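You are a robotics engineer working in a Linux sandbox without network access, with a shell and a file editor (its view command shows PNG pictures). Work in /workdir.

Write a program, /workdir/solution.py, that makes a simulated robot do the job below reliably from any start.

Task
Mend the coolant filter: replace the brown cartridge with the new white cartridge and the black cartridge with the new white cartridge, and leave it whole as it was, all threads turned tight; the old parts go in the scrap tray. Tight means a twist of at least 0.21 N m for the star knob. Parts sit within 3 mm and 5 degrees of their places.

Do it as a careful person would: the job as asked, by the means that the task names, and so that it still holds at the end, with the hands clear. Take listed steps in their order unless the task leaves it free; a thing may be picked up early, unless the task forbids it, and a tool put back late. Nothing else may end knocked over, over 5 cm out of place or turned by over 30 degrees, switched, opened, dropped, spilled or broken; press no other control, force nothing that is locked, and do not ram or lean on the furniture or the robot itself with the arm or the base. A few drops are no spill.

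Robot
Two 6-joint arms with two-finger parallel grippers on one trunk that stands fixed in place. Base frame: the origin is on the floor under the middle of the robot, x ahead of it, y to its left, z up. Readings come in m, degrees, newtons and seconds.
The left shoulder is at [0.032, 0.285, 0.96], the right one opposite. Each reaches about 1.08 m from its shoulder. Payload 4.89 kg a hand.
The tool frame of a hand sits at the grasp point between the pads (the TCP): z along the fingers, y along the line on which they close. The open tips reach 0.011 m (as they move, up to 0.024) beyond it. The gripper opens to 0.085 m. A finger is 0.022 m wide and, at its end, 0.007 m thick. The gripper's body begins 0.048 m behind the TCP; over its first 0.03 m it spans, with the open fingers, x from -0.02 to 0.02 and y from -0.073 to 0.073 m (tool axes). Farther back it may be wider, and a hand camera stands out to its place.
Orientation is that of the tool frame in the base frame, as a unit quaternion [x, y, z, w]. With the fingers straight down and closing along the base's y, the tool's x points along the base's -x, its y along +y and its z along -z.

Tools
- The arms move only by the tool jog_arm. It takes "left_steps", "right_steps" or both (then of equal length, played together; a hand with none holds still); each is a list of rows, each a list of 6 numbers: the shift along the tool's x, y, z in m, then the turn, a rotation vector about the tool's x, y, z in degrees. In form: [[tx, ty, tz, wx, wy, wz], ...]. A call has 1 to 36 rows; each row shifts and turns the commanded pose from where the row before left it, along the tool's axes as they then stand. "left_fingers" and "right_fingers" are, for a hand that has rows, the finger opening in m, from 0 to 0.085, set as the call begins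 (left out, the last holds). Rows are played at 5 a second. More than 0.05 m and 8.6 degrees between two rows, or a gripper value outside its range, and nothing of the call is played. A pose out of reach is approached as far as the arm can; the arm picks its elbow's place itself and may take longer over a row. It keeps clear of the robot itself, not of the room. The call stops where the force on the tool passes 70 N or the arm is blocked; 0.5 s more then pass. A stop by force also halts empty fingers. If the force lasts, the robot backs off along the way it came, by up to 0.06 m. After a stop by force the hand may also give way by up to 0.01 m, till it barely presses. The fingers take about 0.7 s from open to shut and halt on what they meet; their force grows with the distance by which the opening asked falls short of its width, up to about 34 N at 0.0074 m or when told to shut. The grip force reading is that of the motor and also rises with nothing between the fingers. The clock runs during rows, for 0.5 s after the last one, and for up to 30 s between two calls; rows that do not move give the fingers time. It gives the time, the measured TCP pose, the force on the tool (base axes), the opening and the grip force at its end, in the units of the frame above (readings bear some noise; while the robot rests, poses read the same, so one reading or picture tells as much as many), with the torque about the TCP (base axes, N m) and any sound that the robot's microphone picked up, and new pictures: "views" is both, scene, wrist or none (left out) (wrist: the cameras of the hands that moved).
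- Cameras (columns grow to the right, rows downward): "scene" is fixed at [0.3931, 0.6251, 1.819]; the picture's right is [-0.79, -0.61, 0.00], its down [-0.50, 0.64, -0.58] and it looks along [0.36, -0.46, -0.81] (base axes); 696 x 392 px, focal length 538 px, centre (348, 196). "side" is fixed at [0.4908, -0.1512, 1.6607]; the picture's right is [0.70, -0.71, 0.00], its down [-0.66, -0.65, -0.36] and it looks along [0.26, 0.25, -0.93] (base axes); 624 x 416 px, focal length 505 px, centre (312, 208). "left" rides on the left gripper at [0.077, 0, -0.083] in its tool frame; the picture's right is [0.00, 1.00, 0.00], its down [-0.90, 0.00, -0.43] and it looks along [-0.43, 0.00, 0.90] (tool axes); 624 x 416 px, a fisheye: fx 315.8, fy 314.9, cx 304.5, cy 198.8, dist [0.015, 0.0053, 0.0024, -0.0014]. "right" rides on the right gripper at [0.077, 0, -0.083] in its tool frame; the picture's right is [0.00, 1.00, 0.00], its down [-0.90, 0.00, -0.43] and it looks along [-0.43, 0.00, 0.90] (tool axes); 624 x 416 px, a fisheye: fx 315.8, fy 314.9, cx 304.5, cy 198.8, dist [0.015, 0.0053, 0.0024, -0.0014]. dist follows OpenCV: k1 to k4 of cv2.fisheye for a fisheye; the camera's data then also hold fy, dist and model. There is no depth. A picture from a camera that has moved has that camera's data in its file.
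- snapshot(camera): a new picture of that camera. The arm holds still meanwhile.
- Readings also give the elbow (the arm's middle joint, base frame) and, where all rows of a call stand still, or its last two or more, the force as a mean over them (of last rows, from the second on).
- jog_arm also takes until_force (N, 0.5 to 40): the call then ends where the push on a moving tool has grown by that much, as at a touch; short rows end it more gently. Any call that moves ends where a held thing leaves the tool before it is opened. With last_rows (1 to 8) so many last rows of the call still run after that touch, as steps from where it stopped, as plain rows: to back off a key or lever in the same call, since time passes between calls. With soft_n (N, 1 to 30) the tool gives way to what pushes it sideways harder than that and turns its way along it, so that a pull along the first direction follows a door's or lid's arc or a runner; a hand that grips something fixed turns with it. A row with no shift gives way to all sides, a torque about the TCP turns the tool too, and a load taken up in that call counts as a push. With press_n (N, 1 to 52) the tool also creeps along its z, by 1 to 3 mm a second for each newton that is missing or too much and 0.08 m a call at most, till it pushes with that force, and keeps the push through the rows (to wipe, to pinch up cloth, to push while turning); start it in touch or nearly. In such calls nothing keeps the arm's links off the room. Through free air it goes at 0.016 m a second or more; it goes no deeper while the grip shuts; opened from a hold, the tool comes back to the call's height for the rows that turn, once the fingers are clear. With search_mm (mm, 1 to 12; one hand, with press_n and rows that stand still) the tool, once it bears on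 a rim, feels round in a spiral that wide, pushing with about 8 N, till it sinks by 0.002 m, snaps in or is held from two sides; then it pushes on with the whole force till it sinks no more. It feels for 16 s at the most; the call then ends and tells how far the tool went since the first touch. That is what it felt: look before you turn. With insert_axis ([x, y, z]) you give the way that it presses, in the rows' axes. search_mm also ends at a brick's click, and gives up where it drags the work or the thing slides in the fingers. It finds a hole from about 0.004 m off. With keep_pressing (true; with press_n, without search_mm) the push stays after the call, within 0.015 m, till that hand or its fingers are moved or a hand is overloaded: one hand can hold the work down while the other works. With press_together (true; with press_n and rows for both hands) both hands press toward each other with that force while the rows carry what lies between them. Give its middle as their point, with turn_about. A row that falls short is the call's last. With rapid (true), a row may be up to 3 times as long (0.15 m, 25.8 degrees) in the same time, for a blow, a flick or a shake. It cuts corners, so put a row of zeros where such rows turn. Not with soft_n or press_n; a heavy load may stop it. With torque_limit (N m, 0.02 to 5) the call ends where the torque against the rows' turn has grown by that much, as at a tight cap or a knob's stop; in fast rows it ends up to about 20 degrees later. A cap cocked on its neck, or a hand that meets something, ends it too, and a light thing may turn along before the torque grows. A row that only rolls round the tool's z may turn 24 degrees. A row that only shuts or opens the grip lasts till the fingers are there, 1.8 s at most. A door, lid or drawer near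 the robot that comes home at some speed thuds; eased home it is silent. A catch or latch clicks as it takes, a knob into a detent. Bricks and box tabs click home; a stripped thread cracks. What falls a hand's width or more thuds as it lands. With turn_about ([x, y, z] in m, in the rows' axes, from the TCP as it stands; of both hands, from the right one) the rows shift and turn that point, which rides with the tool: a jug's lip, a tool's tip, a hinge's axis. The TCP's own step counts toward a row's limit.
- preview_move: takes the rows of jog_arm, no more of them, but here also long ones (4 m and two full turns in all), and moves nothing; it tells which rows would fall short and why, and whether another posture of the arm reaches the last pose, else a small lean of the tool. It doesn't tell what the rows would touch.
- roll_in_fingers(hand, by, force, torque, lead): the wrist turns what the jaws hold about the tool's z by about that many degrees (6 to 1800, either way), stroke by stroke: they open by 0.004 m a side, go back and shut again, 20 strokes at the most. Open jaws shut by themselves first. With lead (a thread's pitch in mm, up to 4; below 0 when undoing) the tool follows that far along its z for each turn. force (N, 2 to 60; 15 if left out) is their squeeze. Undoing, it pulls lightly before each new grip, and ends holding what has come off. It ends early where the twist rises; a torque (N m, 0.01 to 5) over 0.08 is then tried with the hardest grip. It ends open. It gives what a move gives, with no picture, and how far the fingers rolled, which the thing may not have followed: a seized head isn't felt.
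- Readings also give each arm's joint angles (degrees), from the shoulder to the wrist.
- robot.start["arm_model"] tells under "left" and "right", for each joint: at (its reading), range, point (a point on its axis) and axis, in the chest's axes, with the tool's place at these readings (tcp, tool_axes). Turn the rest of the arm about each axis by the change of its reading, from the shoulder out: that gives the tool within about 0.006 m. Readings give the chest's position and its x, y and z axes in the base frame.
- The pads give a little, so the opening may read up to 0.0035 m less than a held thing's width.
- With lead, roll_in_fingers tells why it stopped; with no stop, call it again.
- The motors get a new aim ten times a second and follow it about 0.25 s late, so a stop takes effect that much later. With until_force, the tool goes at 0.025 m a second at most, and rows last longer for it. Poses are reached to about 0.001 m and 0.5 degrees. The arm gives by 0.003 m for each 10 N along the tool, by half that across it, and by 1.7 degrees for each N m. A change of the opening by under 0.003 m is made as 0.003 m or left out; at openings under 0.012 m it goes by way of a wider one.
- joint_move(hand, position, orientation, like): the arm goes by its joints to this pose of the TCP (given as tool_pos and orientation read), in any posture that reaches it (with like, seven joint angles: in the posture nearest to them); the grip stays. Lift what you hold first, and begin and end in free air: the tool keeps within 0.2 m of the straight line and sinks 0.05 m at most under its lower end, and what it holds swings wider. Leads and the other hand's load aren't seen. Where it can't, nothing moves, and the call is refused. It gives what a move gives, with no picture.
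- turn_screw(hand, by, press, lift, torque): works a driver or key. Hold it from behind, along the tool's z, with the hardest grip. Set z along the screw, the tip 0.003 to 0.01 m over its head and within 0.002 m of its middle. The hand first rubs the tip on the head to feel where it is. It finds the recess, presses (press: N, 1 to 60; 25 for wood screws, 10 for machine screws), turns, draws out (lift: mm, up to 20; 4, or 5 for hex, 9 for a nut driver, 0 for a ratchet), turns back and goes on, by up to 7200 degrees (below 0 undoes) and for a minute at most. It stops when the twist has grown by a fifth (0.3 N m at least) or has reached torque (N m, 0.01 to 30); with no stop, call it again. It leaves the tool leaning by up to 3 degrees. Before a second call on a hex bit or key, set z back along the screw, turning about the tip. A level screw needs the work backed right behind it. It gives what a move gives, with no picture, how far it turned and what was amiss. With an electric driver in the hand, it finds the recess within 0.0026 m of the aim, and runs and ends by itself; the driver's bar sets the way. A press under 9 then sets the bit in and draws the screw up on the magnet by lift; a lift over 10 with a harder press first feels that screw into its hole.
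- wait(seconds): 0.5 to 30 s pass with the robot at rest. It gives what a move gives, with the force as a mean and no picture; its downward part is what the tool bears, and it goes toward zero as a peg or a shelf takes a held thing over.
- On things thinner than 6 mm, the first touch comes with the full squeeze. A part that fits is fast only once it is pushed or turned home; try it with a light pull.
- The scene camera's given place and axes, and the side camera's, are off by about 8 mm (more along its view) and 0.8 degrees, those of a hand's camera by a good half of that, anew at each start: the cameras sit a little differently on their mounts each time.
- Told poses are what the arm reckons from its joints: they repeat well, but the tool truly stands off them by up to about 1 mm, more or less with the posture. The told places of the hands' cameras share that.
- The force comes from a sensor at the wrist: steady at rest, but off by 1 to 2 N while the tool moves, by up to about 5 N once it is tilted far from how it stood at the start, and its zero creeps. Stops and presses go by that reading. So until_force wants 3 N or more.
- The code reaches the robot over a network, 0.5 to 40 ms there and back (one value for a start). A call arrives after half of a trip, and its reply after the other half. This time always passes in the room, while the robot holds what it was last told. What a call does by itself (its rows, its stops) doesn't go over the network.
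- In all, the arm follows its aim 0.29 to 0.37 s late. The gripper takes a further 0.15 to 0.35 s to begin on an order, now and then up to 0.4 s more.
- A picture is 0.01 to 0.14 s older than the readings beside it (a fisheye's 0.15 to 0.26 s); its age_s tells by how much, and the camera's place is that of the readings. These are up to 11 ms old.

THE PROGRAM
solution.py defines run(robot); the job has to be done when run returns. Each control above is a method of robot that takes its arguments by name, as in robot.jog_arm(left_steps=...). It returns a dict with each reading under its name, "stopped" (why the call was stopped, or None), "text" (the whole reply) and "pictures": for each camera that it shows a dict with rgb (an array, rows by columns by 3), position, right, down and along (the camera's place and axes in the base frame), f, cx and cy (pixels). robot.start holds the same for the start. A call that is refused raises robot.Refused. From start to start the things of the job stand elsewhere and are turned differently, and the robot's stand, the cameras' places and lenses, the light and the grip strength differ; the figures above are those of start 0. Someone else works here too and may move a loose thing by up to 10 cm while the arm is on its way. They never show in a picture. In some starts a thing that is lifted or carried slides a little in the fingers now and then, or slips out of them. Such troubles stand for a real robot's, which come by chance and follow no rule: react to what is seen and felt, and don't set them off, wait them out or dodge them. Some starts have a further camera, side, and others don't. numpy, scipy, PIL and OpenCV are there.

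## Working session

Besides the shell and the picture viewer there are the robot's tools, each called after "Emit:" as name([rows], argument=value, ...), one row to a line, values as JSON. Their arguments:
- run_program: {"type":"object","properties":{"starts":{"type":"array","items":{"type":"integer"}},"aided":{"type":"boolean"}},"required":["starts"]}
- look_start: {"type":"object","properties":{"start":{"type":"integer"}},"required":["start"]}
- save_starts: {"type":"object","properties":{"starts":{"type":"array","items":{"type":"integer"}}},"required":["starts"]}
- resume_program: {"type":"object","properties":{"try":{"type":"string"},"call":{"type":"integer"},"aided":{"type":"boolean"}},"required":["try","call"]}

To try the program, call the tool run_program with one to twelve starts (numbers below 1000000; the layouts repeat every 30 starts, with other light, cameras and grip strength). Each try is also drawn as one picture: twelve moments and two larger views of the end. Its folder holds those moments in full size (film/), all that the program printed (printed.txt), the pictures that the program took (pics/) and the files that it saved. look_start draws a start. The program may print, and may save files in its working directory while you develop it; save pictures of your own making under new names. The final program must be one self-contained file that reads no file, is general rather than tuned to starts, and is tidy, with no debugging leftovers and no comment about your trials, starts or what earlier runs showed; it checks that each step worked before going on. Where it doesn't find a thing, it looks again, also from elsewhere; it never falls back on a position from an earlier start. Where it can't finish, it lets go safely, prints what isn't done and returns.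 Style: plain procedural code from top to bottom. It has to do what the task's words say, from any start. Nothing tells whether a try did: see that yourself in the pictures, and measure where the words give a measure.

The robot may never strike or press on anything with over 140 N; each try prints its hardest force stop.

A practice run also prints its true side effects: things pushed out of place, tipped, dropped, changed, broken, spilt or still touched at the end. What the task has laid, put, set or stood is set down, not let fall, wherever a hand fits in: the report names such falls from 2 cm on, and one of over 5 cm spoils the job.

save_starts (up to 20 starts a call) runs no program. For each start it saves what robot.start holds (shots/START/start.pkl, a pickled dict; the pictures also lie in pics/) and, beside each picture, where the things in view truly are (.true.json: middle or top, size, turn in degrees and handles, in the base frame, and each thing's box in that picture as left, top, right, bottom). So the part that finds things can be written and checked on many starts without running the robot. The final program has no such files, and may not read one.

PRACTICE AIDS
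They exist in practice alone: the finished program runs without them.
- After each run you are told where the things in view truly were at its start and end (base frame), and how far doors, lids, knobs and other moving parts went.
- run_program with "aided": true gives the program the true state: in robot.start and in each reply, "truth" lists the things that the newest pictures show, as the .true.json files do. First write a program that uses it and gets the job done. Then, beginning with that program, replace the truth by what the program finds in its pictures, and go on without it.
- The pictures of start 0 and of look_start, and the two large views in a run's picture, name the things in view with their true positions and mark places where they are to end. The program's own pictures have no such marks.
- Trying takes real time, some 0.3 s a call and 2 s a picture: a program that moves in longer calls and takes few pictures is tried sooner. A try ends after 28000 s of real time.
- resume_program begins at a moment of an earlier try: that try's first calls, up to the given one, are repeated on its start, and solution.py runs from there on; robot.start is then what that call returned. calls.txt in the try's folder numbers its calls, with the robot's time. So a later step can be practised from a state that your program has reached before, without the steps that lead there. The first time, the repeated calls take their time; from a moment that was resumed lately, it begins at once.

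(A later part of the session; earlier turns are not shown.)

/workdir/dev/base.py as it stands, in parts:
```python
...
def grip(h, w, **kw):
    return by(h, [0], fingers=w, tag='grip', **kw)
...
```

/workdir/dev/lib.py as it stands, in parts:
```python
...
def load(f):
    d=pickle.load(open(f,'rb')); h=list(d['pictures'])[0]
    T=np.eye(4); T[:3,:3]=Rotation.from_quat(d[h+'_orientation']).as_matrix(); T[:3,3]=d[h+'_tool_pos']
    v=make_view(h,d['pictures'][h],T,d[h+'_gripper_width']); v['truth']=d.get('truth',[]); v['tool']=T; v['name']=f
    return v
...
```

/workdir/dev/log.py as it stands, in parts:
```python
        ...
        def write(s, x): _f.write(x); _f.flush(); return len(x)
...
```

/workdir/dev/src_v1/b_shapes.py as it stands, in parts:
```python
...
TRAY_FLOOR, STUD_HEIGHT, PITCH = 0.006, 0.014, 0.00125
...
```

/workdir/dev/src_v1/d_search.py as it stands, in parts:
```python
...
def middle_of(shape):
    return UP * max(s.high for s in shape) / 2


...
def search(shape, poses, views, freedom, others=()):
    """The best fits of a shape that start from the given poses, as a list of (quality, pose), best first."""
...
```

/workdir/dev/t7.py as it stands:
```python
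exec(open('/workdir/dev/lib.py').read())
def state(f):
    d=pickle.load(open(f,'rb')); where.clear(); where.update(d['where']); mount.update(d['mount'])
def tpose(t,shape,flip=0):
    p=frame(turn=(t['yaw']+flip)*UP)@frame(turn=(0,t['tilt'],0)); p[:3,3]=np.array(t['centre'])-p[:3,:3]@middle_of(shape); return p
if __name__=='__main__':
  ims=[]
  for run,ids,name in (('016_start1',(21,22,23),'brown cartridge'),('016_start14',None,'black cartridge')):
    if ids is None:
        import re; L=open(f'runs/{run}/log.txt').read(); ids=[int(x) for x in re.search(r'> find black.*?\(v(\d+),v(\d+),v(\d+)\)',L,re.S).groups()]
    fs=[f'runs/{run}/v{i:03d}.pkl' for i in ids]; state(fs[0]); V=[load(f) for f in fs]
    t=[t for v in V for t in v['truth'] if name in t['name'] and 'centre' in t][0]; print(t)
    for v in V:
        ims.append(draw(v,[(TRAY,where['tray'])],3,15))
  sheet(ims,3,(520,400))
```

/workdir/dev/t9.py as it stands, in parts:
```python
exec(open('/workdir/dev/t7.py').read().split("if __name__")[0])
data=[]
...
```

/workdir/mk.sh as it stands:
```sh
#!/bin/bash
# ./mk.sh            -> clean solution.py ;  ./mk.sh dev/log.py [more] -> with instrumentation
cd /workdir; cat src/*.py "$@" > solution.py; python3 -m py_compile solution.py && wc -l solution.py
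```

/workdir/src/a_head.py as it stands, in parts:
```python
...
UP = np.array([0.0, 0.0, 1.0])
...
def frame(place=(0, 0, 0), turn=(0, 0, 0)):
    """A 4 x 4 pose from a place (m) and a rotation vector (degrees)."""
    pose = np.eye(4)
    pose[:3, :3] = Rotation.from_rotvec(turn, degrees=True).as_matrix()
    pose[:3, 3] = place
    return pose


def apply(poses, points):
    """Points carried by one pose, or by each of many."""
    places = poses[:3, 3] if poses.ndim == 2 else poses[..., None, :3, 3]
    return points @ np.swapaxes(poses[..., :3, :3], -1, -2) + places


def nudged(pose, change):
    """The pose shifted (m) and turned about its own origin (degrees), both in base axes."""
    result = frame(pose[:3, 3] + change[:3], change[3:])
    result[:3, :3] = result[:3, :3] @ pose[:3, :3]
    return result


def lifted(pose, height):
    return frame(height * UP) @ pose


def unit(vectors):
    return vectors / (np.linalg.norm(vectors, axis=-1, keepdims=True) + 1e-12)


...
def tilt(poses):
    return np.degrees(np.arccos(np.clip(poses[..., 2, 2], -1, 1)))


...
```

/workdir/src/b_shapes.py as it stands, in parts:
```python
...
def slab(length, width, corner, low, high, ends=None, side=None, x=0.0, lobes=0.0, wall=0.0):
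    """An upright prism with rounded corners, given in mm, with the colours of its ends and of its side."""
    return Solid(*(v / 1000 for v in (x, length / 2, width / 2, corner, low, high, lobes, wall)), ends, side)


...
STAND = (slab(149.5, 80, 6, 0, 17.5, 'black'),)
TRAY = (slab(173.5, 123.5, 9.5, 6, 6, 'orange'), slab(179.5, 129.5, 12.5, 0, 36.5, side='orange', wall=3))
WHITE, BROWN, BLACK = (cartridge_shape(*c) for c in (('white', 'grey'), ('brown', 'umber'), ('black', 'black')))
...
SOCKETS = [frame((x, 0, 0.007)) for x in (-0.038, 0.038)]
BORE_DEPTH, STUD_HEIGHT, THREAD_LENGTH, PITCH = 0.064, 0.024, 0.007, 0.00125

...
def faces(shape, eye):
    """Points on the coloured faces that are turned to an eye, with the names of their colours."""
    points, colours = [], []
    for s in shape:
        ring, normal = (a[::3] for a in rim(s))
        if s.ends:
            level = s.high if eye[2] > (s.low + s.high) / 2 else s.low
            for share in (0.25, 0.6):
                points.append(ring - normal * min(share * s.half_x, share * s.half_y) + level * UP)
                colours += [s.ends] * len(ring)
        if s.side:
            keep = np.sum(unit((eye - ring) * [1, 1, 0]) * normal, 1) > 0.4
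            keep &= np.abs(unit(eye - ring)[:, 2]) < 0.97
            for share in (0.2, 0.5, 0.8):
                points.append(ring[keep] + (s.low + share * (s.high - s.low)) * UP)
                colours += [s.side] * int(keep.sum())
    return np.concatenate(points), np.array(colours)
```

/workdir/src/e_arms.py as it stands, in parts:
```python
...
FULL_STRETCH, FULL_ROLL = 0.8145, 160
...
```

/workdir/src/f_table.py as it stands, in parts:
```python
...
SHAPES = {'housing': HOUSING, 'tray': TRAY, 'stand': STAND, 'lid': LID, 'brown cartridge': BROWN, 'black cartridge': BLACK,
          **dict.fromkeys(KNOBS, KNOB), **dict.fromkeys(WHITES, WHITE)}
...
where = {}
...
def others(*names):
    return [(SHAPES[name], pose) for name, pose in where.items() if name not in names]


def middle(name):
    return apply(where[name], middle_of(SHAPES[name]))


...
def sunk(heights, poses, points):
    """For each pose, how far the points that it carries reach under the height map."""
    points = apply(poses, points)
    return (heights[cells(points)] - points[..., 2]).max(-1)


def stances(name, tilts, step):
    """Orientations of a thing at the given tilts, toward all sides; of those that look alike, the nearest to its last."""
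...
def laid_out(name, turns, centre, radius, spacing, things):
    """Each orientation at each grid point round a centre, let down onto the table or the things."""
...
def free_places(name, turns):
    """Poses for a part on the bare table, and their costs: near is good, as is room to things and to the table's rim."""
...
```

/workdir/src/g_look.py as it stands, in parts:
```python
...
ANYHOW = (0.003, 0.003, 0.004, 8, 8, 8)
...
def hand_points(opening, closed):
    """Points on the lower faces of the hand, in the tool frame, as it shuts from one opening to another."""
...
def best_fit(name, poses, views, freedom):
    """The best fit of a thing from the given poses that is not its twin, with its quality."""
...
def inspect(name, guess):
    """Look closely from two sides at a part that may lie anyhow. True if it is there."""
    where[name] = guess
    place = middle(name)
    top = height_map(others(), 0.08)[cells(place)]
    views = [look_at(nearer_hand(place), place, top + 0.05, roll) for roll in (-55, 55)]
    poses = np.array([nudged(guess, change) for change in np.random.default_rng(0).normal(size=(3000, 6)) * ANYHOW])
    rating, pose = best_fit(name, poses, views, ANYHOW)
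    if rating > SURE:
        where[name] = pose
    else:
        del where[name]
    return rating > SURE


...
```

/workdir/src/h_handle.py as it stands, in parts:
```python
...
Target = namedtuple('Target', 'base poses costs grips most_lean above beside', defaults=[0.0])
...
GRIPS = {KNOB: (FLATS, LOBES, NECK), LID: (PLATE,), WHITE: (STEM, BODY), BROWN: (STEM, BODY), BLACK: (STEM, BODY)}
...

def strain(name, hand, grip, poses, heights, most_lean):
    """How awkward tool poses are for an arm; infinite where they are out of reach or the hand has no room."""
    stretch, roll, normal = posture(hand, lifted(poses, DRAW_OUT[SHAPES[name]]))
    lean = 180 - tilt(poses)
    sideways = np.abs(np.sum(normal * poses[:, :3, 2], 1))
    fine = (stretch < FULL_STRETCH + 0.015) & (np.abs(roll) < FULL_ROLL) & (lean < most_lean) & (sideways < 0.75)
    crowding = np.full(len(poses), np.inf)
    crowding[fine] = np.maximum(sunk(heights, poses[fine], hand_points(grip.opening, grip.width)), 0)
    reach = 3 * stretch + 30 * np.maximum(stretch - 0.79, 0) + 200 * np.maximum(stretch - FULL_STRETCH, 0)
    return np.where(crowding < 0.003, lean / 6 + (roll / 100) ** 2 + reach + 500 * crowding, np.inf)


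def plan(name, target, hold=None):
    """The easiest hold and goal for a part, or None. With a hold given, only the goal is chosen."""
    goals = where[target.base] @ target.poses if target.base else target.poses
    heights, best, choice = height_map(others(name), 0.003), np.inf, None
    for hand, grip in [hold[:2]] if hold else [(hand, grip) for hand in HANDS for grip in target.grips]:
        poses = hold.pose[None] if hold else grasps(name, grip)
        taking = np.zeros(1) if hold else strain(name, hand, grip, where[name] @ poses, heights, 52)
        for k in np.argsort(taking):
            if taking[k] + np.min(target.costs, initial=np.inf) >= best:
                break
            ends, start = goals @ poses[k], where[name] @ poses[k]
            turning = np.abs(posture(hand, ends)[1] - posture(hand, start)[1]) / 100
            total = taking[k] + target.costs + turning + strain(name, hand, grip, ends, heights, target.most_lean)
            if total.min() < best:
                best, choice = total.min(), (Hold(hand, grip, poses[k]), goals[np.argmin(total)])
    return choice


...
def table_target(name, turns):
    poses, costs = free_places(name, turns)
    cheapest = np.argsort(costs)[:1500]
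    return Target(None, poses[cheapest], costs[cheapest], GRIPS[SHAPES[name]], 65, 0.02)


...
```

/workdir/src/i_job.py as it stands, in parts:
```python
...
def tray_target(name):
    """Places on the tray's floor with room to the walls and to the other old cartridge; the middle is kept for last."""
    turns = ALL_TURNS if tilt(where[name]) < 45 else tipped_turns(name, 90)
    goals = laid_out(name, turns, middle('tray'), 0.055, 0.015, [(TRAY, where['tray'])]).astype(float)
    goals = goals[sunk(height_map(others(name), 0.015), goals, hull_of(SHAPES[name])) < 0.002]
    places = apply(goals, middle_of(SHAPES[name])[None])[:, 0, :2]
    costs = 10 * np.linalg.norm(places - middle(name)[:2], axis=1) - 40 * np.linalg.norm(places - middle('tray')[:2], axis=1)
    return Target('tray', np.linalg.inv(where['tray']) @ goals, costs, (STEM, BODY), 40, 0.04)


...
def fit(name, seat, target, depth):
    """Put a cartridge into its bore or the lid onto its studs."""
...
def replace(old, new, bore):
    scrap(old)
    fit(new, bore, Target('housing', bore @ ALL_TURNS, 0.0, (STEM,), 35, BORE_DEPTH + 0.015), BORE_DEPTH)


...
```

```bash
cd /workdir && python3 - <<'EOF'
def sub(path, old, new):
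    s = open(path).read(); assert s.count(old) == 1, (path, old, s.count(old)); open(path, 'w').write(s.replace(old, new))
p='src/b_shapes.py'
sub(p, "TRAY = (slab(173.5, 123.5, 9.5, 6, 6, 'orange'), slab(179.5, 129.5, 12.5, 0, 36.5, side='orange', wall=3))",
"TRAY = (slab(166, 116, 6, 6, 6, 'orange'), slab(175.5, 125.5, 10, 0, 38, side='orange', wall=4),\n        slab(180, 130, 12.5, 35.5, 35.5, wall=3))")
sub(p, '''    """Points on the coloured faces that are turned to an eye, with the names of their colours."""''', '''    """Points on the coloured faces that are turned to an eye, fewer on slanting ones, with their colours' names."""''')
sub(p, '''            for share in (0.25, 0.6):
                points.append(ring - normal * min(share * s.half_x, share * s.half_y) + level * UP)
                colours += [s.ends] * len(ring)
''', '''            every = round(1 / max(abs(unit(eye - level * UP)[2]), 0.2))
            for share in (0.25, 0.6):
                points.append((ring - normal * share * min(s.half_x, s.half_y) + level * UP)[::every])
                colours += [s.ends] * len(points[-1])
''')
sub(p, '''            for share in (0.2, 0.5, 0.8):
''', '''            for share in np.linspace(0.15, 0.85, 8 if s.half_x < 0.03 < s.high - s.low else 3):
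''')
sub(p, "BORE_DEPTH, STUD_HEIGHT, THREAD_LENGTH, PITCH = 0.064, 0.024, 0.007, 0.00125", "TRAY_FLOOR, BORE_DEPTH, STUD_HEIGHT, THREAD_LENGTH, PITCH = 0.006, 0.064, 0.024, 0.007, 0.00125")
sub('src/i_job.py', "goals = laid_out(name, turns, middle('tray'), 0.055, 0.015, [(TRAY, where['tray'])]).astype(float)", "goals = lifted(laid_out(name, turns, middle('tray'), 0.055, 0.015, []), TRAY_FLOOR)")
p='src/h_handle.py'
sub(p, '''def strain(name, hand, grip, poses, heights, most_lean):
    """How awkward tool poses are for an arm; infinite where they are out of reach or the hand has no room."""''', '''def strain(name, hand, grip, poses, heights, most_lean, costs=0.0):
    """Costs of tool poses, with how awkward they are added; infinite where they are out of reach or have no room."""''')
sub(p, '''    crowding = np.full(len(poses), np.inf)
    crowding[fine] = np.maximum(sunk(heights, poses[fine], hand_points(grip.opening, grip.width)), 0)
    reach = 3 * stretch + 30 * np.maximum(stretch - 0.79, 0) + 200 * np.maximum(stretch - FULL_STRETCH, 0)
    return np.where(crowding < 0.003, lean / 6 + (roll / 100) ** 2 + reach + 500 * crowding, np.inf)
''', '''    reach = 3 * stretch + 30 * np.maximum(stretch - 0.79, 0) + 200 * np.maximum(stretch - FULL_STRETCH, 0)
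    costs = np.where(fine, costs + lean / 6 + (roll / 100) ** 2 + reach, np.inf)
    crowding, shortlist = np.full(len(poses), np.inf), np.argsort(costs)[:min(fine.sum(), 800)]
    crowding[shortlist] = np.maximum(sunk(heights, poses[shortlist], hand_points(grip.opening, grip.width)), 0)
    return np.where(crowding < 0.003, costs + 500 * crowding, np.inf)
''')
sub(p, '''            total = taking[k] + target.costs + turning + strain(name, hand, grip, ends, heights, target.most_lean)
''', '''            total = strain(name, hand, grip, ends, heights, target.most_lean, taking[k] + target.costs + turning)
''')
sub(p, '''    poses, costs = free_places(name, turns)
    cheapest = np.argsort(costs)[:1500]
    return Target(None, poses[cheapest], costs[cheapest], GRIPS[SHAPES[name]], 65, 0.02)
''', '''    return Target(None, *free_places(name, turns), GRIPS[SHAPES[name]], 65, 0.02)
''')
EOF
cat > dev/t10.py <<'EOF'
exec(open('/workdir/dev/t7.py').read().split("if __name__")[0])
import re
for s in sys.argv[1:]:
    run=f'016_start{s}'; L=open(f'runs/{run}/log.txt').read(); name=re.search(r'> find (\w+ cartridge)',L).group(1); L=L[L.index('> find'):]
    trip=list(dict.fromkeys(re.findall(r'\(v(\d+),v(\d+),v(\d+)\)',L))); out=[]
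    for ids in trip[:5]:
        fs=[f'runs/{run}/v{int(i):03d}.pkl' for i in ids]; state(fs[-1]); V=[load(f) for f in fs]
        T=[t for v in V for t in v['truth'] if name in t['name'] and 'centre' in t]; place=V[0]['tool'][:3,3]
        q,p=best_fit(name,laid_out(name,stances(name,(0,72,90,180),20),place,0.17,0.005,others()),V,ANYHOW)
        m=apply(p,middle_of(SHAPES[name])); d=np.linalg.norm(m-T[0]['centre'])*1000 if T else -1
        out.append(f"q{q:.2f} d{d:.0f} t{tilt(p):.0f} (r{np.linalg.norm((place-T[0]['centre'])[:2])*100 if T else -1:.0f})")
    print(s,name[:5],' | '.join(out),flush=True)
EOF
(python3 dev/t10.py 1 5 7 26 > /tmp/a & python3 dev/t10.py 28 10 14 20 12 > /tmp/b; wait; cat /tmp/a /tmp/b)
```

```text
1 brown q0.56 d3 t91 (r5) | q0.52 d5 t88 (r6) | q0.50 d3 t87 (r7) | q0.08 d125 t78 (r27) | q0.00 d268 t75 (r40)
5 brown q0.57 d3 t87 (r5) | q0.60 d2 t87 (r11) | q0.26 d45 t167 (r21) | q0.52 d18 t90 (r12) | q0.05 d227 t9 (r36)
7 brown q0.58 d4 t87 (r5) | q0.45 d21 t98 (r2) | q0.54 d3 t87 (r10) | q0.59 d5 t87 (r18) | q0.06 d139 t54 (r26)
26 brown q0.61 d3 t85 (r5) | q0.57 d3 t86 (r3) | q0.60 d3 t89 (r12) | q0.02 d220 t161 (r34) | q0.01 d326 t66 (r47)
28 brown q0.58 d2 t88 (r5) | q0.55 d3 t86 (r6) | q0.50 d2 t88 (r7) | q0.14 d116 t103 (r27) | q0.02 d413 t83 (r38)
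10 black q0.54 d3 t90 (r5) | q0.57 d20 t96 (r6) | q0.52 d20 t97 (r10) | q0.37 d401 t156 (r26) | q0.29 d246 t100 (r28)
14 black q0.52 d3 t89 (r5) | q0.51 d3 t97 (r13) | q0.49 d5 t84 (r10) | q0.20 d146 t117 (r21) | q0.38 d494 t166 (r38)
20 black q0.53 d3 t90 (r5) | q0.54 d4 t87 (r5) | q0.54 d3 t89 (r13) | q0.29 d121 t97 (r25) | q0.22 d490 t94 (r36)
12 brown q0.57 d3 t88 (r6) | q0.59 d4 t86 (r9) | q0.56 d5 t90 (r16) | q0.57 d4 t87 (r12) | q0.05 d200 t161 (r34)
```

```bash
cd /workdir && python3 - <<'EOF'
def sub(path, old, new):
    s = open(path).read(); assert s.count(old) == 1, (path, old, s.count(old)); open(path, 'w').write(s.replace(old, new))
sub('src/g_look.py', '''    poses = np.array([nudged(guess, change) for change in np.random.default_rng(0).normal(size=(3000, 6)) * ANYHOW])
    rating, pose = best_fit(name, poses, views, ANYHOW)
''', '''    bulk = max(SHAPES[name], key=lambda solid: solid.half_x ** 2 * (solid.high - solid.low))
    end_for_end = guess @ frame((bulk.low + bulk.high) * UP, (180, 0, 0))
    changes = np.random.default_rng(0).normal(size=(2000, 6)) * ANYHOW
    rating, pose = max((best_fit(name, np.array([nudged(seed, change) for change in changes]), views, ANYHOW)
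                        for seed in (guess, end_for_end)), key=lambda fit: fit[0])
''')
EOF
./mk.sh dev/log.py
```

```text
1443 solution.py
```

Emit:
run_program(starts=[1,5,26,29,10,28], aided=true)

```text
start 1: the program ran to its end; ended at 465 s after 233 calls; force stops 0; side effects: none; picture: runs/017_start1/film.png
truly, at the start (base frame, m): filter housing middle [0.868, 0.011, 0.793], turned -65.0 degrees; white cartridge middle [0.763, 0.295, 0.788], turned -121.0 degrees; white cartridge middle [0.828, 0.256, 0.788], turned -121.0 degrees; filter lid middle [0.868, 0.011, 0.835], turned -65.0 degrees; star knob middle [0.838, 0.076, 0.848], turned -65.0 degrees; star knob middle [0.898, -0.054, 0.848], turned -65.0 degrees; scrap tray top [0.855, -0.209, 0.746], turned -84.0 degrees; cartridge stand middle [0.796, 0.275, 0.749], turned -121.0 degrees; scrap tray middle [0.855, -0.209, 0.759], turned -84.0 degrees
truly, at the end (base frame, m): filter housing middle [0.869, 0.011, 0.793], turned -65.0 degrees; white cartridge middle [0.856, 0.04, 0.799], turned -141.0 degrees; white cartridge middle [0.883, -0.018, 0.799], turned -140.0 degrees; filter lid middle [0.729, 0.01, 0.753], turned -75.0 degrees; star knob middle [0.8, 0.158, 0.755], turned 60.0 degrees; star knob middle [0.8, -0.115, 0.755], turned 60.0 degrees; brown cartridge middle [0.9, -0.178, 0.787], turned -75.0 degrees; black cartridge middle [0.81, -0.194, 0.787], turned -75.0 degrees; scrap tray top [0.855, -0.209, 0.746], turned -84.0 degrees; coolant filter leaflet middle [1.109, 0.004, 0.873], turned -93.0 degrees; scrap tray middle [0.855, -0.209, 0.759], turned -84.0 degrees; cartridge stand middle [0.796, 0.275, 0.749], turned -121.0 degrees
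py", line 3302, in min
    return _wrapreduction(a, np.minimum, 'min', axis, None, out,
                          keepdims=keepdims, initial=initial, where=where)
    return ufunc.reduce(obj, axis, dtype, out, **passkwargs)
           ~~~~~~~~~~~~^^^^^^^^^^^^^^^^^^^^^^^^^^^^^^^^^^^^^
OverflowError: cannot convert float infinity to integer

start 5: the program ran to its end; ended at 478 s after 240 calls; force stops 0; side effects: none; picture: runs/017_start5/film.png
truly, at the start (base frame, m): filter housing middle [0.891, 0.084, 0.793], turned -100.0 degrees; white cartridge middle [0.864, 0.333, 0.788], turned -117.0 degrees; white cartridge middle [0.932, 0.299, 0.788], turned -117.0 degrees; filter lid middle [0.891, 0.084, 0.835], turned -100.0 degrees; star knob middle [0.903, 0.155, 0.848], turned -100.0 degrees; star knob middle [0.878, 0.013, 0.848], turned -100.0 degrees; scrap tray top [0.909, -0.151, 0.746], turned -84.0 degrees
truly, at the end (base frame, m): filter housing middle [0.89, 0.084, 0.793], turned -100.0 degrees; white cartridge middle [0.896, 0.116, 0.799], turned -125.0 degrees; white cartridge middle [0.885, 0.052, 0.799], turned -127.0 degrees; filter lid middle [0.77, 0.184, 0.753], turned -89.0 degrees; star knob middle [0.864, 0.235, 0.755], turned -75.0 degrees; star knob middle [0.782, -0.046, 0.755], turned 30.0 degrees; brown cartridge middle [0.864, -0.136, 0.787], turned -120.0 degrees; black cartridge middle [0.955, -0.121, 0.787], turned -120.0 degrees; scrap tray top [0.909, -0.151, 0.746], turned -84.0 degrees; scrap tray middle [0.909, -0.151, 0.759], turned -84.0 degrees; coolant filter leaflet middle [1.172, 0.071, 0.873], turned -89.0 degrees; cartridge stand middle [0.898, 0.316, 0.749], turned -117.0 degrees
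py", line 3302, in min
    return _wrapreduction(a, np.minimum, 'min', axis, None, out,
                          keepdims=keepdims, initial=initial, where=where)
    return ufunc.reduce(obj, axis, dtype, out, **passkwargs)
           ~~~~~~~~~~~~^^^^^^^^^^^^^^^^^^^^^^^^^^^^^^^^^^^^^
OverflowError: cannot convert float infinity to integer

start 26: the program ran to its end; ended at 473 s after 231 calls; force stops 0; side effects: none; picture: runs/017_start26/film.png
truly, at the start (base frame, m): filter housing middle [0.871, -0.077, 0.793], turned -51.0 degrees; white cartridge middle [0.833, 0.15, 0.788], turned -95.0 degrees; white cartridge middle [0.908, 0.143, 0.788], turned -95.0 degrees; filter lid middle [0.871, -0.077, 0.835], turned -51.0 degrees; star knob middle [0.826, -0.021, 0.848], turned -51.0 degrees; star knob middle [0.916, -0.134, 0.848], turned -51.0 degrees; scrap tray top [0.807, -0.279, 0.746], turned -96.0 degrees; scrap tray middle [0.807, -0.279, 0.759], turned -96.0 degrees; blue hose plug middle [0.678, 0.41, 0.747], turned 170.0 degrees; yellow hose plug middle [0.706, 0.41, 0.747], turned 170.0 degrees
truly, at the end (base frame, m): filter housing middle [0.871, -0.077, 0.793], turned -51.0 degrees; white cartridge middle [0.851, -0.052, 0.799], turned -111.0 degrees; white cartridge middle [0.891, -0.102, 0.799], turned -109.0 degrees; filter lid middle [0.711, -0.077, 0.753], turned -90.0 degrees; star knob middle [0.766, 0.04, 0.755], turned 105.0 degrees; star knob middle [0.817, -0.172, 0.755], turned 15.0 degrees; brown cartridge middle [0.761, -0.25, 0.787], turned -60.0 degrees; black cartridge middle [0.852, -0.266, 0.787], turned -60.0 degrees; scrap tray top [0.807, -0.279, 0.746], turned -96.0 degrees; coolant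 filter leaflet middle [1.099, -0.113, 0.873], turned -92.0 degrees; scrap tray middle [0.807, -0.279, 0.759], turned -96.0 degrees; cartridge stand middle [0.871, 0.147, 0.749], turned -95.0 degrees
py", line 3302, in min
    return _wrapreduction(a, np.minimum, 'min', axis, None, out,
                          keepdims=keepdims, initial=initial, where=where)
    return ufunc.reduce(obj, axis, dtype, out, **passkwargs)
           ~~~~~~~~~~~~^^^^^^^^^^^^^^^^^^^^^^^^^^^^^^^^^^^^^
OverflowError: cannot convert float infinity to integer

start 29: the program ran to its end; ended at 470 s after 238 calls; force stops 0; side effects: none; picture: runs/017_start29/film.png
truly, at the start (base frame, m): filter housing middle [0.842, 0.034, 0.793], turned -141.0 degrees; white cartridge middle [0.856, 0.208, 0.788], turned -92.0 degrees; white cartridge middle [0.932, 0.206, 0.788], turned -92.0 degrees; filter lid middle [0.842, 0.034, 0.835], turned -141.0 degrees; star knob middle [0.898, 0.079, 0.848], turned -141.0 degrees; star knob middle [0.786, -0.011, 0.848], turned -141.0 degrees; scrap tray top [0.875, -0.188, 0.746], turned -93.0 degrees; blue hose plug middle [0.728, 0.51, 0.747], turned 170.0 degrees; yellow hose plug middle [0.756, 0.51, 0.747], turned 170.0 degrees; blue hose plug middle [0.784, 0.51, 0.747], turned 170.0 degrees; scrap tray middle [0.875, -0.188, 0.759], turned -93.0 degrees; yellow hose plug middle [0.812, 0.51, 0.747], turned 170.0 degrees; blue hose plug middle [0.84, 0.51, 0.747], turned 170.0 degrees; yellow hose plug middle [0.868, 0.51, 0.747], turned 170.0 degrees; blue hose plug middle [0.896, 0.51, 0.747], turned 170.0 degrees; cartridge stand middle [0.894, 0.207, 0.749], turned -92.0 degrees
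truly, at the end (base frame, m): filter housing middle [0.842, 0.035, 0.793], turned -141.0 degrees; white cartridge middle [0.867, 0.056, 0.799], turned -97.0 degrees; white cartridge middle [0.818, 0.014, 0.799], turned -111.0 degrees; filter lid middle [0.981, 0.314, 0.753], turned 165.0 degrees; star knob middle [0.779, 0.24, 0.755], turned -30.0 degrees; star knob middle [0.747, -0.09, 0.755], turned -45.0 degrees; brown cartridge middle [0.831, -0.158, 0.787], turned -151.0 degrees; black cartridge middle [0.921, -0.218, 0.787], turned -150.0 degrees; scrap tray top [0.875, -0.188, 0.746], turned -93.0 degrees; cartridge stand middle [0.894, 0.207, 0.749], turned -92.0 degrees; scrap tray middle [0.875, -0.188, 0.759], turned -93.0 degrees; coolant filter leaflet middle [1.134, -0.071, 0.873], turned -94.0 degrees
py", line 3302, in min
    return _wrapreduction(a, np.minimum, 'min', axis, None, out,
                          keepdims=keepdims, initial=initial, where=where)
    return ufunc.reduce(obj, axis, dtype, out, **passkwargs)
           ~~~~~~~~~~~~^^^^^^^^^^^^^^^^^^^^^^^^^^^^^^^^^^^^^
OverflowError: cannot convert float infinity to integer

start 10: the program ran to its end; ended at 448 s after 222 calls; force stops 0; side effects: none; picture: runs/017_start10/film.png
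truly, at the start (base frame, m): filter housing middle [0.692, 0.096, 0.793], turned -33.0 degrees; white cartridge middle [0.695, 0.297, 0.788], turned -64.0 degrees; white cartridge middle [0.763, 0.33, 0.788], turned -64.0 degrees; filter lid middle [0.692, 0.096, 0.835], turned -33.0 degrees; star knob middle [0.631, 0.135, 0.848], turned -33.0 degrees; star knob middle [0.753, 0.057, 0.848], turned -33.0 degrees; scrap tray top [0.664, -0.148, 0.746], turned -104.0 degrees; scrap tray middle [0.664, -0.148, 0.759], turned -104.0 degrees; cartridge stand middle [0.729, 0.313, 0.749], turned -64.0 degrees; blue hose plug middle [0.578, 0.56, 0.747], turned 170.0 degrees; yellow hose plug middle [0.606, 0.56, 0.747], turned 170.0 degrees; blue hose plug middle [0.634, 0.56, 0.747], turned 170.0 degrees; yellow hose plug middle [0.662, 0.56, 0.747], turned 170.0 degrees; blue hose plug middle [0.69, 0.56, 0.747], turned 170.0 degrees; yellow hose plug middle [0.718, 0.56, 0.747], turned 170.0 degrees; blue hose plug middle [0.746, 0.56, 0.747], turned 170.0 degrees
truly, at the end (base frame, m): filter housing middle [0.692, 0.096, 0.793], turned -33.0 degrees; white cartridge middle [0.665, 0.113, 0.799], turned -78.0 degrees; white cartridge middle [0.763, 0.33, 0.788], turned -64.0 degrees; filter lid middle [0.811, 0.235, 0.753], turned 45.0 degrees; star knob middle [0.592, 0.236, 0.755], turned 105.0 degrees; star knob middle [0.793, -0.044, 0.755], turned 89.0 degrees; brown cartridge middle [0.619, -0.118, 0.787], turned -42.0 degrees; black cartridge middle [0.716, -0.01, 0.781], turned -38.0 degrees; scrap tray top [0.665, -0.148, 0.746], turned -104.0 degrees; cartridge stand middle [0.729, 0.313, 0.749], turned -64.0 degrees; blue hose plug middle [0.634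, 0.56, 0.747], turned 170.0 degrees; yellow hose plug middle [0.662, 0.56, 0.747], turned 170.0 degrees; scrap tray middle [0.665, -0.148, 0.759], turned -104.0 degrees; blue hose plug middle [0.69, 0.56, 0.747], turned 170.0 degrees; yellow hose plug middle [0.718, 0.56, 0.747], turned 170.0 degrees; blue hose plug middle [0.746, 0.56, 0.747], turned 170.0 degrees
The black cartridge has slipped out of the fingers. | Stopped: there is no way to take the black cartridge to a free place. Not done: replace the black cartridge, p

start 28: the program ran to its end; ended at 538 s after 243 calls; force stops 0; side effects: none; picture: runs/017_start28/film.png
truly, at the start (base frame, m): filter housing middle [0.797, 0.011, 0.793], turned -65.0 degrees; white cartridge middle [0.887, 0.279, 0.788], turned -100.0 degrees; white cartridge middle [0.962, 0.267, 0.788], turned -100.0 degrees; filter lid middle [0.797, 0.011, 0.835], turned -65.0 degrees; star knob middle [0.767, 0.076, 0.848], turned -65.0 degrees; star knob middle [0.827, -0.054, 0.848], turned -65.0 degrees; scrap tray top [0.851, -0.21, 0.746], turned -79.0 degrees; scrap tray middle [0.851, -0.21, 0.759], turned -79.0 degrees
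truly, at the end (base frame, m): filter housing middle [0.797, 0.011, 0.793], turned -65.0 degrees; white cartridge middle [0.784, 0.04, 0.799], turned -125.0 degrees; white cartridge middle [0.81, -0.018, 0.799], turned -124.0 degrees; filter lid middle [0.898, 0.111, 0.753], turned -60.0 degrees; star knob middle [0.767, 0.177, 0.755], turned 45.0 degrees; star knob middle [0.748, -0.114, 0.755], turned 75.0 degrees; brown cartridge middle [0.806, -0.196, 0.787], turned -75.0 degrees; black cartridge middle [0.897, -0.18, 0.787], turned -75.0 degrees; scrap tray top [0.851, -0.21, 0.746], turned -79.0 degrees; scrap tray middle [0.851, -0.21, 0.759], turned -79.0 degrees; cartridge stand middle [0.924, 0.273, 0.749], turned -100.0 degrees; coolant filter leaflet middle [1.146, 0.095, 0.873], turned -98.0 degrees
py", line 3302, in min
    return _wrapreduction(a, np.minimum, 'min', axis, None, out,
                          keepdims=keepdims, initial=initial, where=where)
    return ufunc.reduce(obj, axis, dtype, out, **passkwargs)
           ~~~~~~~~~~~~^^^^^^^^^^^^^^^^^^^^^^^^^^^^^^^^^^^^^
OverflowError: cannot convert float infinity to integer
```

```bash
cd /workdir && ls && wc -l src/*.py && cat mk.sh && cat src/a_head.py src/b_shapes.py
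```

```text
__pycache__
dev
mk.sh
pics
runs
shots
solution.py
src
start0
tab.py
v
   64 src/a_head.py
  128 src/b_shapes.py
  133 src/c_pictures.py
  130 src/d_search.py
  120 src/e_arms.py
  134 src/f_table.py
  193 src/g_look.py
  256 src/h_handle.py
  221 src/i_job.py
 1379 total
#!/bin/bash
# ./mk.sh            -> clean solution.py ;  ./mk.sh dev/log.py [more] -> with instrumentation
cd /workdir; cat src/*.py "$@" > solution.py; python3 -m py_compile solution.py && wc -l solution.py
"""Replace both cartridges of the coolant filter, working from the wrist cameras and the wrist force."""
from collections import namedtuple
from functools import lru_cache

import cv2
import numpy as np
from scipy.spatial.transform import Rotation

TABLE = 0.74
UP = np.array([0.0, 0.0, 1.0])


# ---------------------------------------------------------------- frames

def frame(place=(0, 0, 0), turn=(0, 0, 0)):
    """A 4 x 4 pose from a place (m) and a rotation vector (degrees)."""
    pose = np.eye(4)
    pose[:3, :3] = Rotation.from_rotvec(turn, degrees=True).as_matrix()
    pose[:3, 3] = place
    return pose


def apply(poses, points):
    """Points carried by one pose, or by each of many."""
    places = poses[:3, 3] if poses.ndim == 2 else poses[..., None, :3, 3]
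    return points @ np.swapaxes(poses[..., :3, :3], -1, -2) + places


def nudged(pose, change):
    """The pose shifted (m) and turned about its own origin (degrees), both in base axes."""
    result = frame(pose[:3, 3] + change[:3], change[3:])
    result[:3, :3] = result[:3, :3] @ pose[:3, :3]
    return result


def lifted(pose, height):
    return frame(height * UP) @ pose


def unit(vectors):
    return vectors / (np.linalg.norm(vectors, axis=-1, keepdims=True) + 1e-12)


def heading(pose):
    return np.degrees(np.arctan2(pose[1, 0], pose[0, 0]))


def tilt(poses):
    return np.degrees(np.arccos(np.clip(poses[..., 2, 2], -1, 1)))


def gap(pose, other):
    return np.linalg.norm((pose - other)[:3, 3])


def about_the_same(pose, other):
    return gap(pose, other) < 0.008 and np.abs(pose - other)[:3, :3].max() < 0.15


def turned(angles):
    """Poses at the origin, turned about the upright axis."""
    return np.array([frame(turn=angle * UP) for angle in angles])


# ---------------------------------------------------------------- shapes of the parts

Solid = namedtuple('Solid', 'x half_x half_y corner low high lobes wall ends side')


def slab(length, width, corner, low, high, ends=None, side=None, x=0.0, lobes=0.0, wall=0.0):
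    """An upright prism with rounded corners, given in mm, with the colours of its ends and of its side."""
    return Solid(*(v / 1000 for v in (x, length / 2, width / 2, corner, low, high, lobes, wall)), ends, side)


def disc(diameter, low, high, ends=None, side=None, **more):
    return slab(diameter, diameter, diameter / 2, low, high, ends, side, **more)


def pair(diameter, low, high, x):
    return disc(diameter, low, high, x=-x), disc(diameter, low, high, x=x)


def cartridge_shape(cap, pleats):
    return disc(40.7, 0, 61, cap, pleats), disc(42, 61, 64, cap), disc(15.7, 64, 82, cap)


def mounted(shape, seat):
    """A shape as it stands on a seat of a larger thing."""
    return tuple(s._replace(x=s.x + seat[0, 3], low=s.low + seat[2, 3], high=s.high + seat[2, 3]) for s in shape)


HOUSING = (slab(200.3, 110.2, 8, 0, 10, 'black'), slab(170, 58, 10, 10, 82, 'teal', 'teal'),
           *pair(8, 82, 106, 72), *pair(50, 82, 82, 32))
LID = (slab(170, 58, 10, 0, 10, 'metal'), *pair(34, 10, 23.3, 32), *pair(30, 26, 26, 32), *pair(10, 10, 10, 72))
KNOB = (disc(16, 0, 19.8, 'brass', 'brass'), disc(32, 19.8, 29.6, 'black', 'black', lobes=3.6))
STAND = (slab(149.5, 80, 6, 0, 17.5, 'black'),)
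TRAY = (slab(166, 116, 6, 6, 6, 'orange'), slab(175.5, 125.5, 10, 0, 38, side='orange', wall=4),
        slab(180, 130, 12.5, 35.5, 35.5, wall=3))
WHITE, BROWN, BLACK = (cartridge_shape(*c) for c in (('white', 'grey'), ('brown', 'umber'), ('black', 'black')))

LID_SEAT = frame((0, 0, 0.082))
KNOB_SEATS = [frame((x, 0, 0.092)) for x in (-0.072, 0.072)]
BORES = [frame((x, 0, 0.018)) for x in (-0.032, 0.032)]
SOCKETS = [frame((x, 0, 0.007)) for x in (-0.038, 0.038)]
TRAY_FLOOR, BORE_DEPTH, STUD_HEIGHT, THREAD_LENGTH, PITCH = 0.006, 0.064, 0.024, 0.007, 0.00125


@lru_cache(None)
def rim(solid):
    """Evenly spaced points round a solid, and their outward normals."""
    angle = np.linspace(0, 2 * np.pi, 400, endpoint=False) + np.pi / 400
    way = np.c_[np.cos(angle), np.sin(angle)]
    radius = solid.corner - solid.lobes * np.sin(3 * angle) ** 2
    ring = way * radius[:, None] + np.sign(way) * [solid.half_x - solid.corner, solid.half_y - solid.corner]
    ring = np.r_[ring, ring[:1]] + [solid.x, 0]
    run = np.r_[0, np.cumsum(np.linalg.norm(np.diff(ring, axis=0), axis=1))]
    count = 60 if solid.lobes else int(np.clip(run[-1] / 0.003, 24, 130))
    points = np.c_[[np.interp(np.arange(count) * run[-1] / count, run, ring[:, k]) for k in (0, 1)]].T
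    along = unit(np.roll(points, -1, 0) - np.roll(points, 1, 0))
    return np.c_[points, np.zeros(count)], np.c_[along[:, 1], -along[:, 0], np.zeros(count)]


def corners(solid):
    ring = rim(solid)[0]
    return np.r_[ring + solid.low * UP, ring + solid.high * UP]


@lru_cache(None)
def hull_of(shape):
    """A sparse set of points that bound the shape."""
    return np.concatenate([corners(s)[::3] for s in shape if s.high > s.low])


def distance_to(shape, points):
    """Signed distance from points, given in the shape's frame, to the shape."""
    nearest = np.full(points.shape[:-1], np.inf)
    for s in shape:
        dx = np.abs(points[..., 0] - s.x) - s.half_x + s.corner
        dy = np.abs(points[..., 1]) - s.half_y + s.corner
        side = np.hypot(np.maximum(dx, 0), np.maximum(dy, 0)) + np.minimum(np.maximum(dx, dy), 0) - s.corner
        side = np.maximum(side, -side - s.wall) if s.wall else side
        end = np.maximum(s.low - points[..., 2], points[..., 2] - s.high)
        nearest = np.minimum(nearest, np.maximum(side + 0.7 * s.lobes, end))
    return nearest


def in_sight(points, eye, blockers):
    """Which points the eye sees past the blockers, a list of (shape, pose)."""
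    rays = points[:, None] + unit(eye - points)[:, None] * np.r_[0.0012, 0.003:0.11:0.004][:, None]
    seen = np.ones(len(points), bool)
    for shape, pose in blockers:
        seen &= distance_to(shape, apply(np.linalg.inv(pose), rays)).min(1) > -0.0004
    return seen


def outline(shape, eye):
    """The edge points that face an eye, with their directions, all in the shape's frame."""
    points, ways = [], []
    for s in shape:
        ring, normal = rim(s)
        facing = np.sum((eye - ring) * normal, 1)
        for level, open_end in {s.low: eye[2] < s.low, s.high: eye[2] > s.high}.items():
            keep = (facing > 0) | open_end
            points.append(ring[keep] + level * UP)
            ways.append(np.cross(UP, normal[keep]))
        levels = np.arange(s.low + 0.002, s.high - 0.001, 0.003)
        for k in np.flatnonzero((facing * np.roll(facing, 1) < 0)):
            points.append(ring[k if abs(facing[k]) < abs(facing[k - 1]) else k - 1] + levels[:, None] * UP)
            ways.append(np.tile(UP, (len(levels), 1)))
    return np.concatenate(points), np.concatenate(ways)


def faces(shape, eye):
    """Points on the coloured faces that are turned to an eye, fewer on slanting ones, with their colours' names."""
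    points, colours = [], []
    for s in shape:
        ring, normal = (a[::3] for a in rim(s))
        if s.ends:
            level = s.high if eye[2] > (s.low + s.high) / 2 else s.low
            every = round(1 / max(abs(unit(eye - level * UP)[2]), 0.2))
            for share in (0.25, 0.6):
                points.append((ring - normal * share * min(s.half_x, s.half_y) + level * UP)[::every])
                colours += [s.ends] * len(points[-1])
        if s.side:
            keep = np.sum(unit((eye - ring) * [1, 1, 0]) * normal, 1) > 0.4
            keep &= np.abs(unit(eye - ring)[:, 2]) < 0.97
            for share in np.linspace(0.15, 0.85, 8 if s.half_x < 0.03 < s.high - s.low else 3):
                points.append(ring[keep] + (s.low + share * (s.high - s.low)) * UP)
                colours += [s.side] * int(keep.sum())
    return np.concatenate(points), np.array(colours)
```

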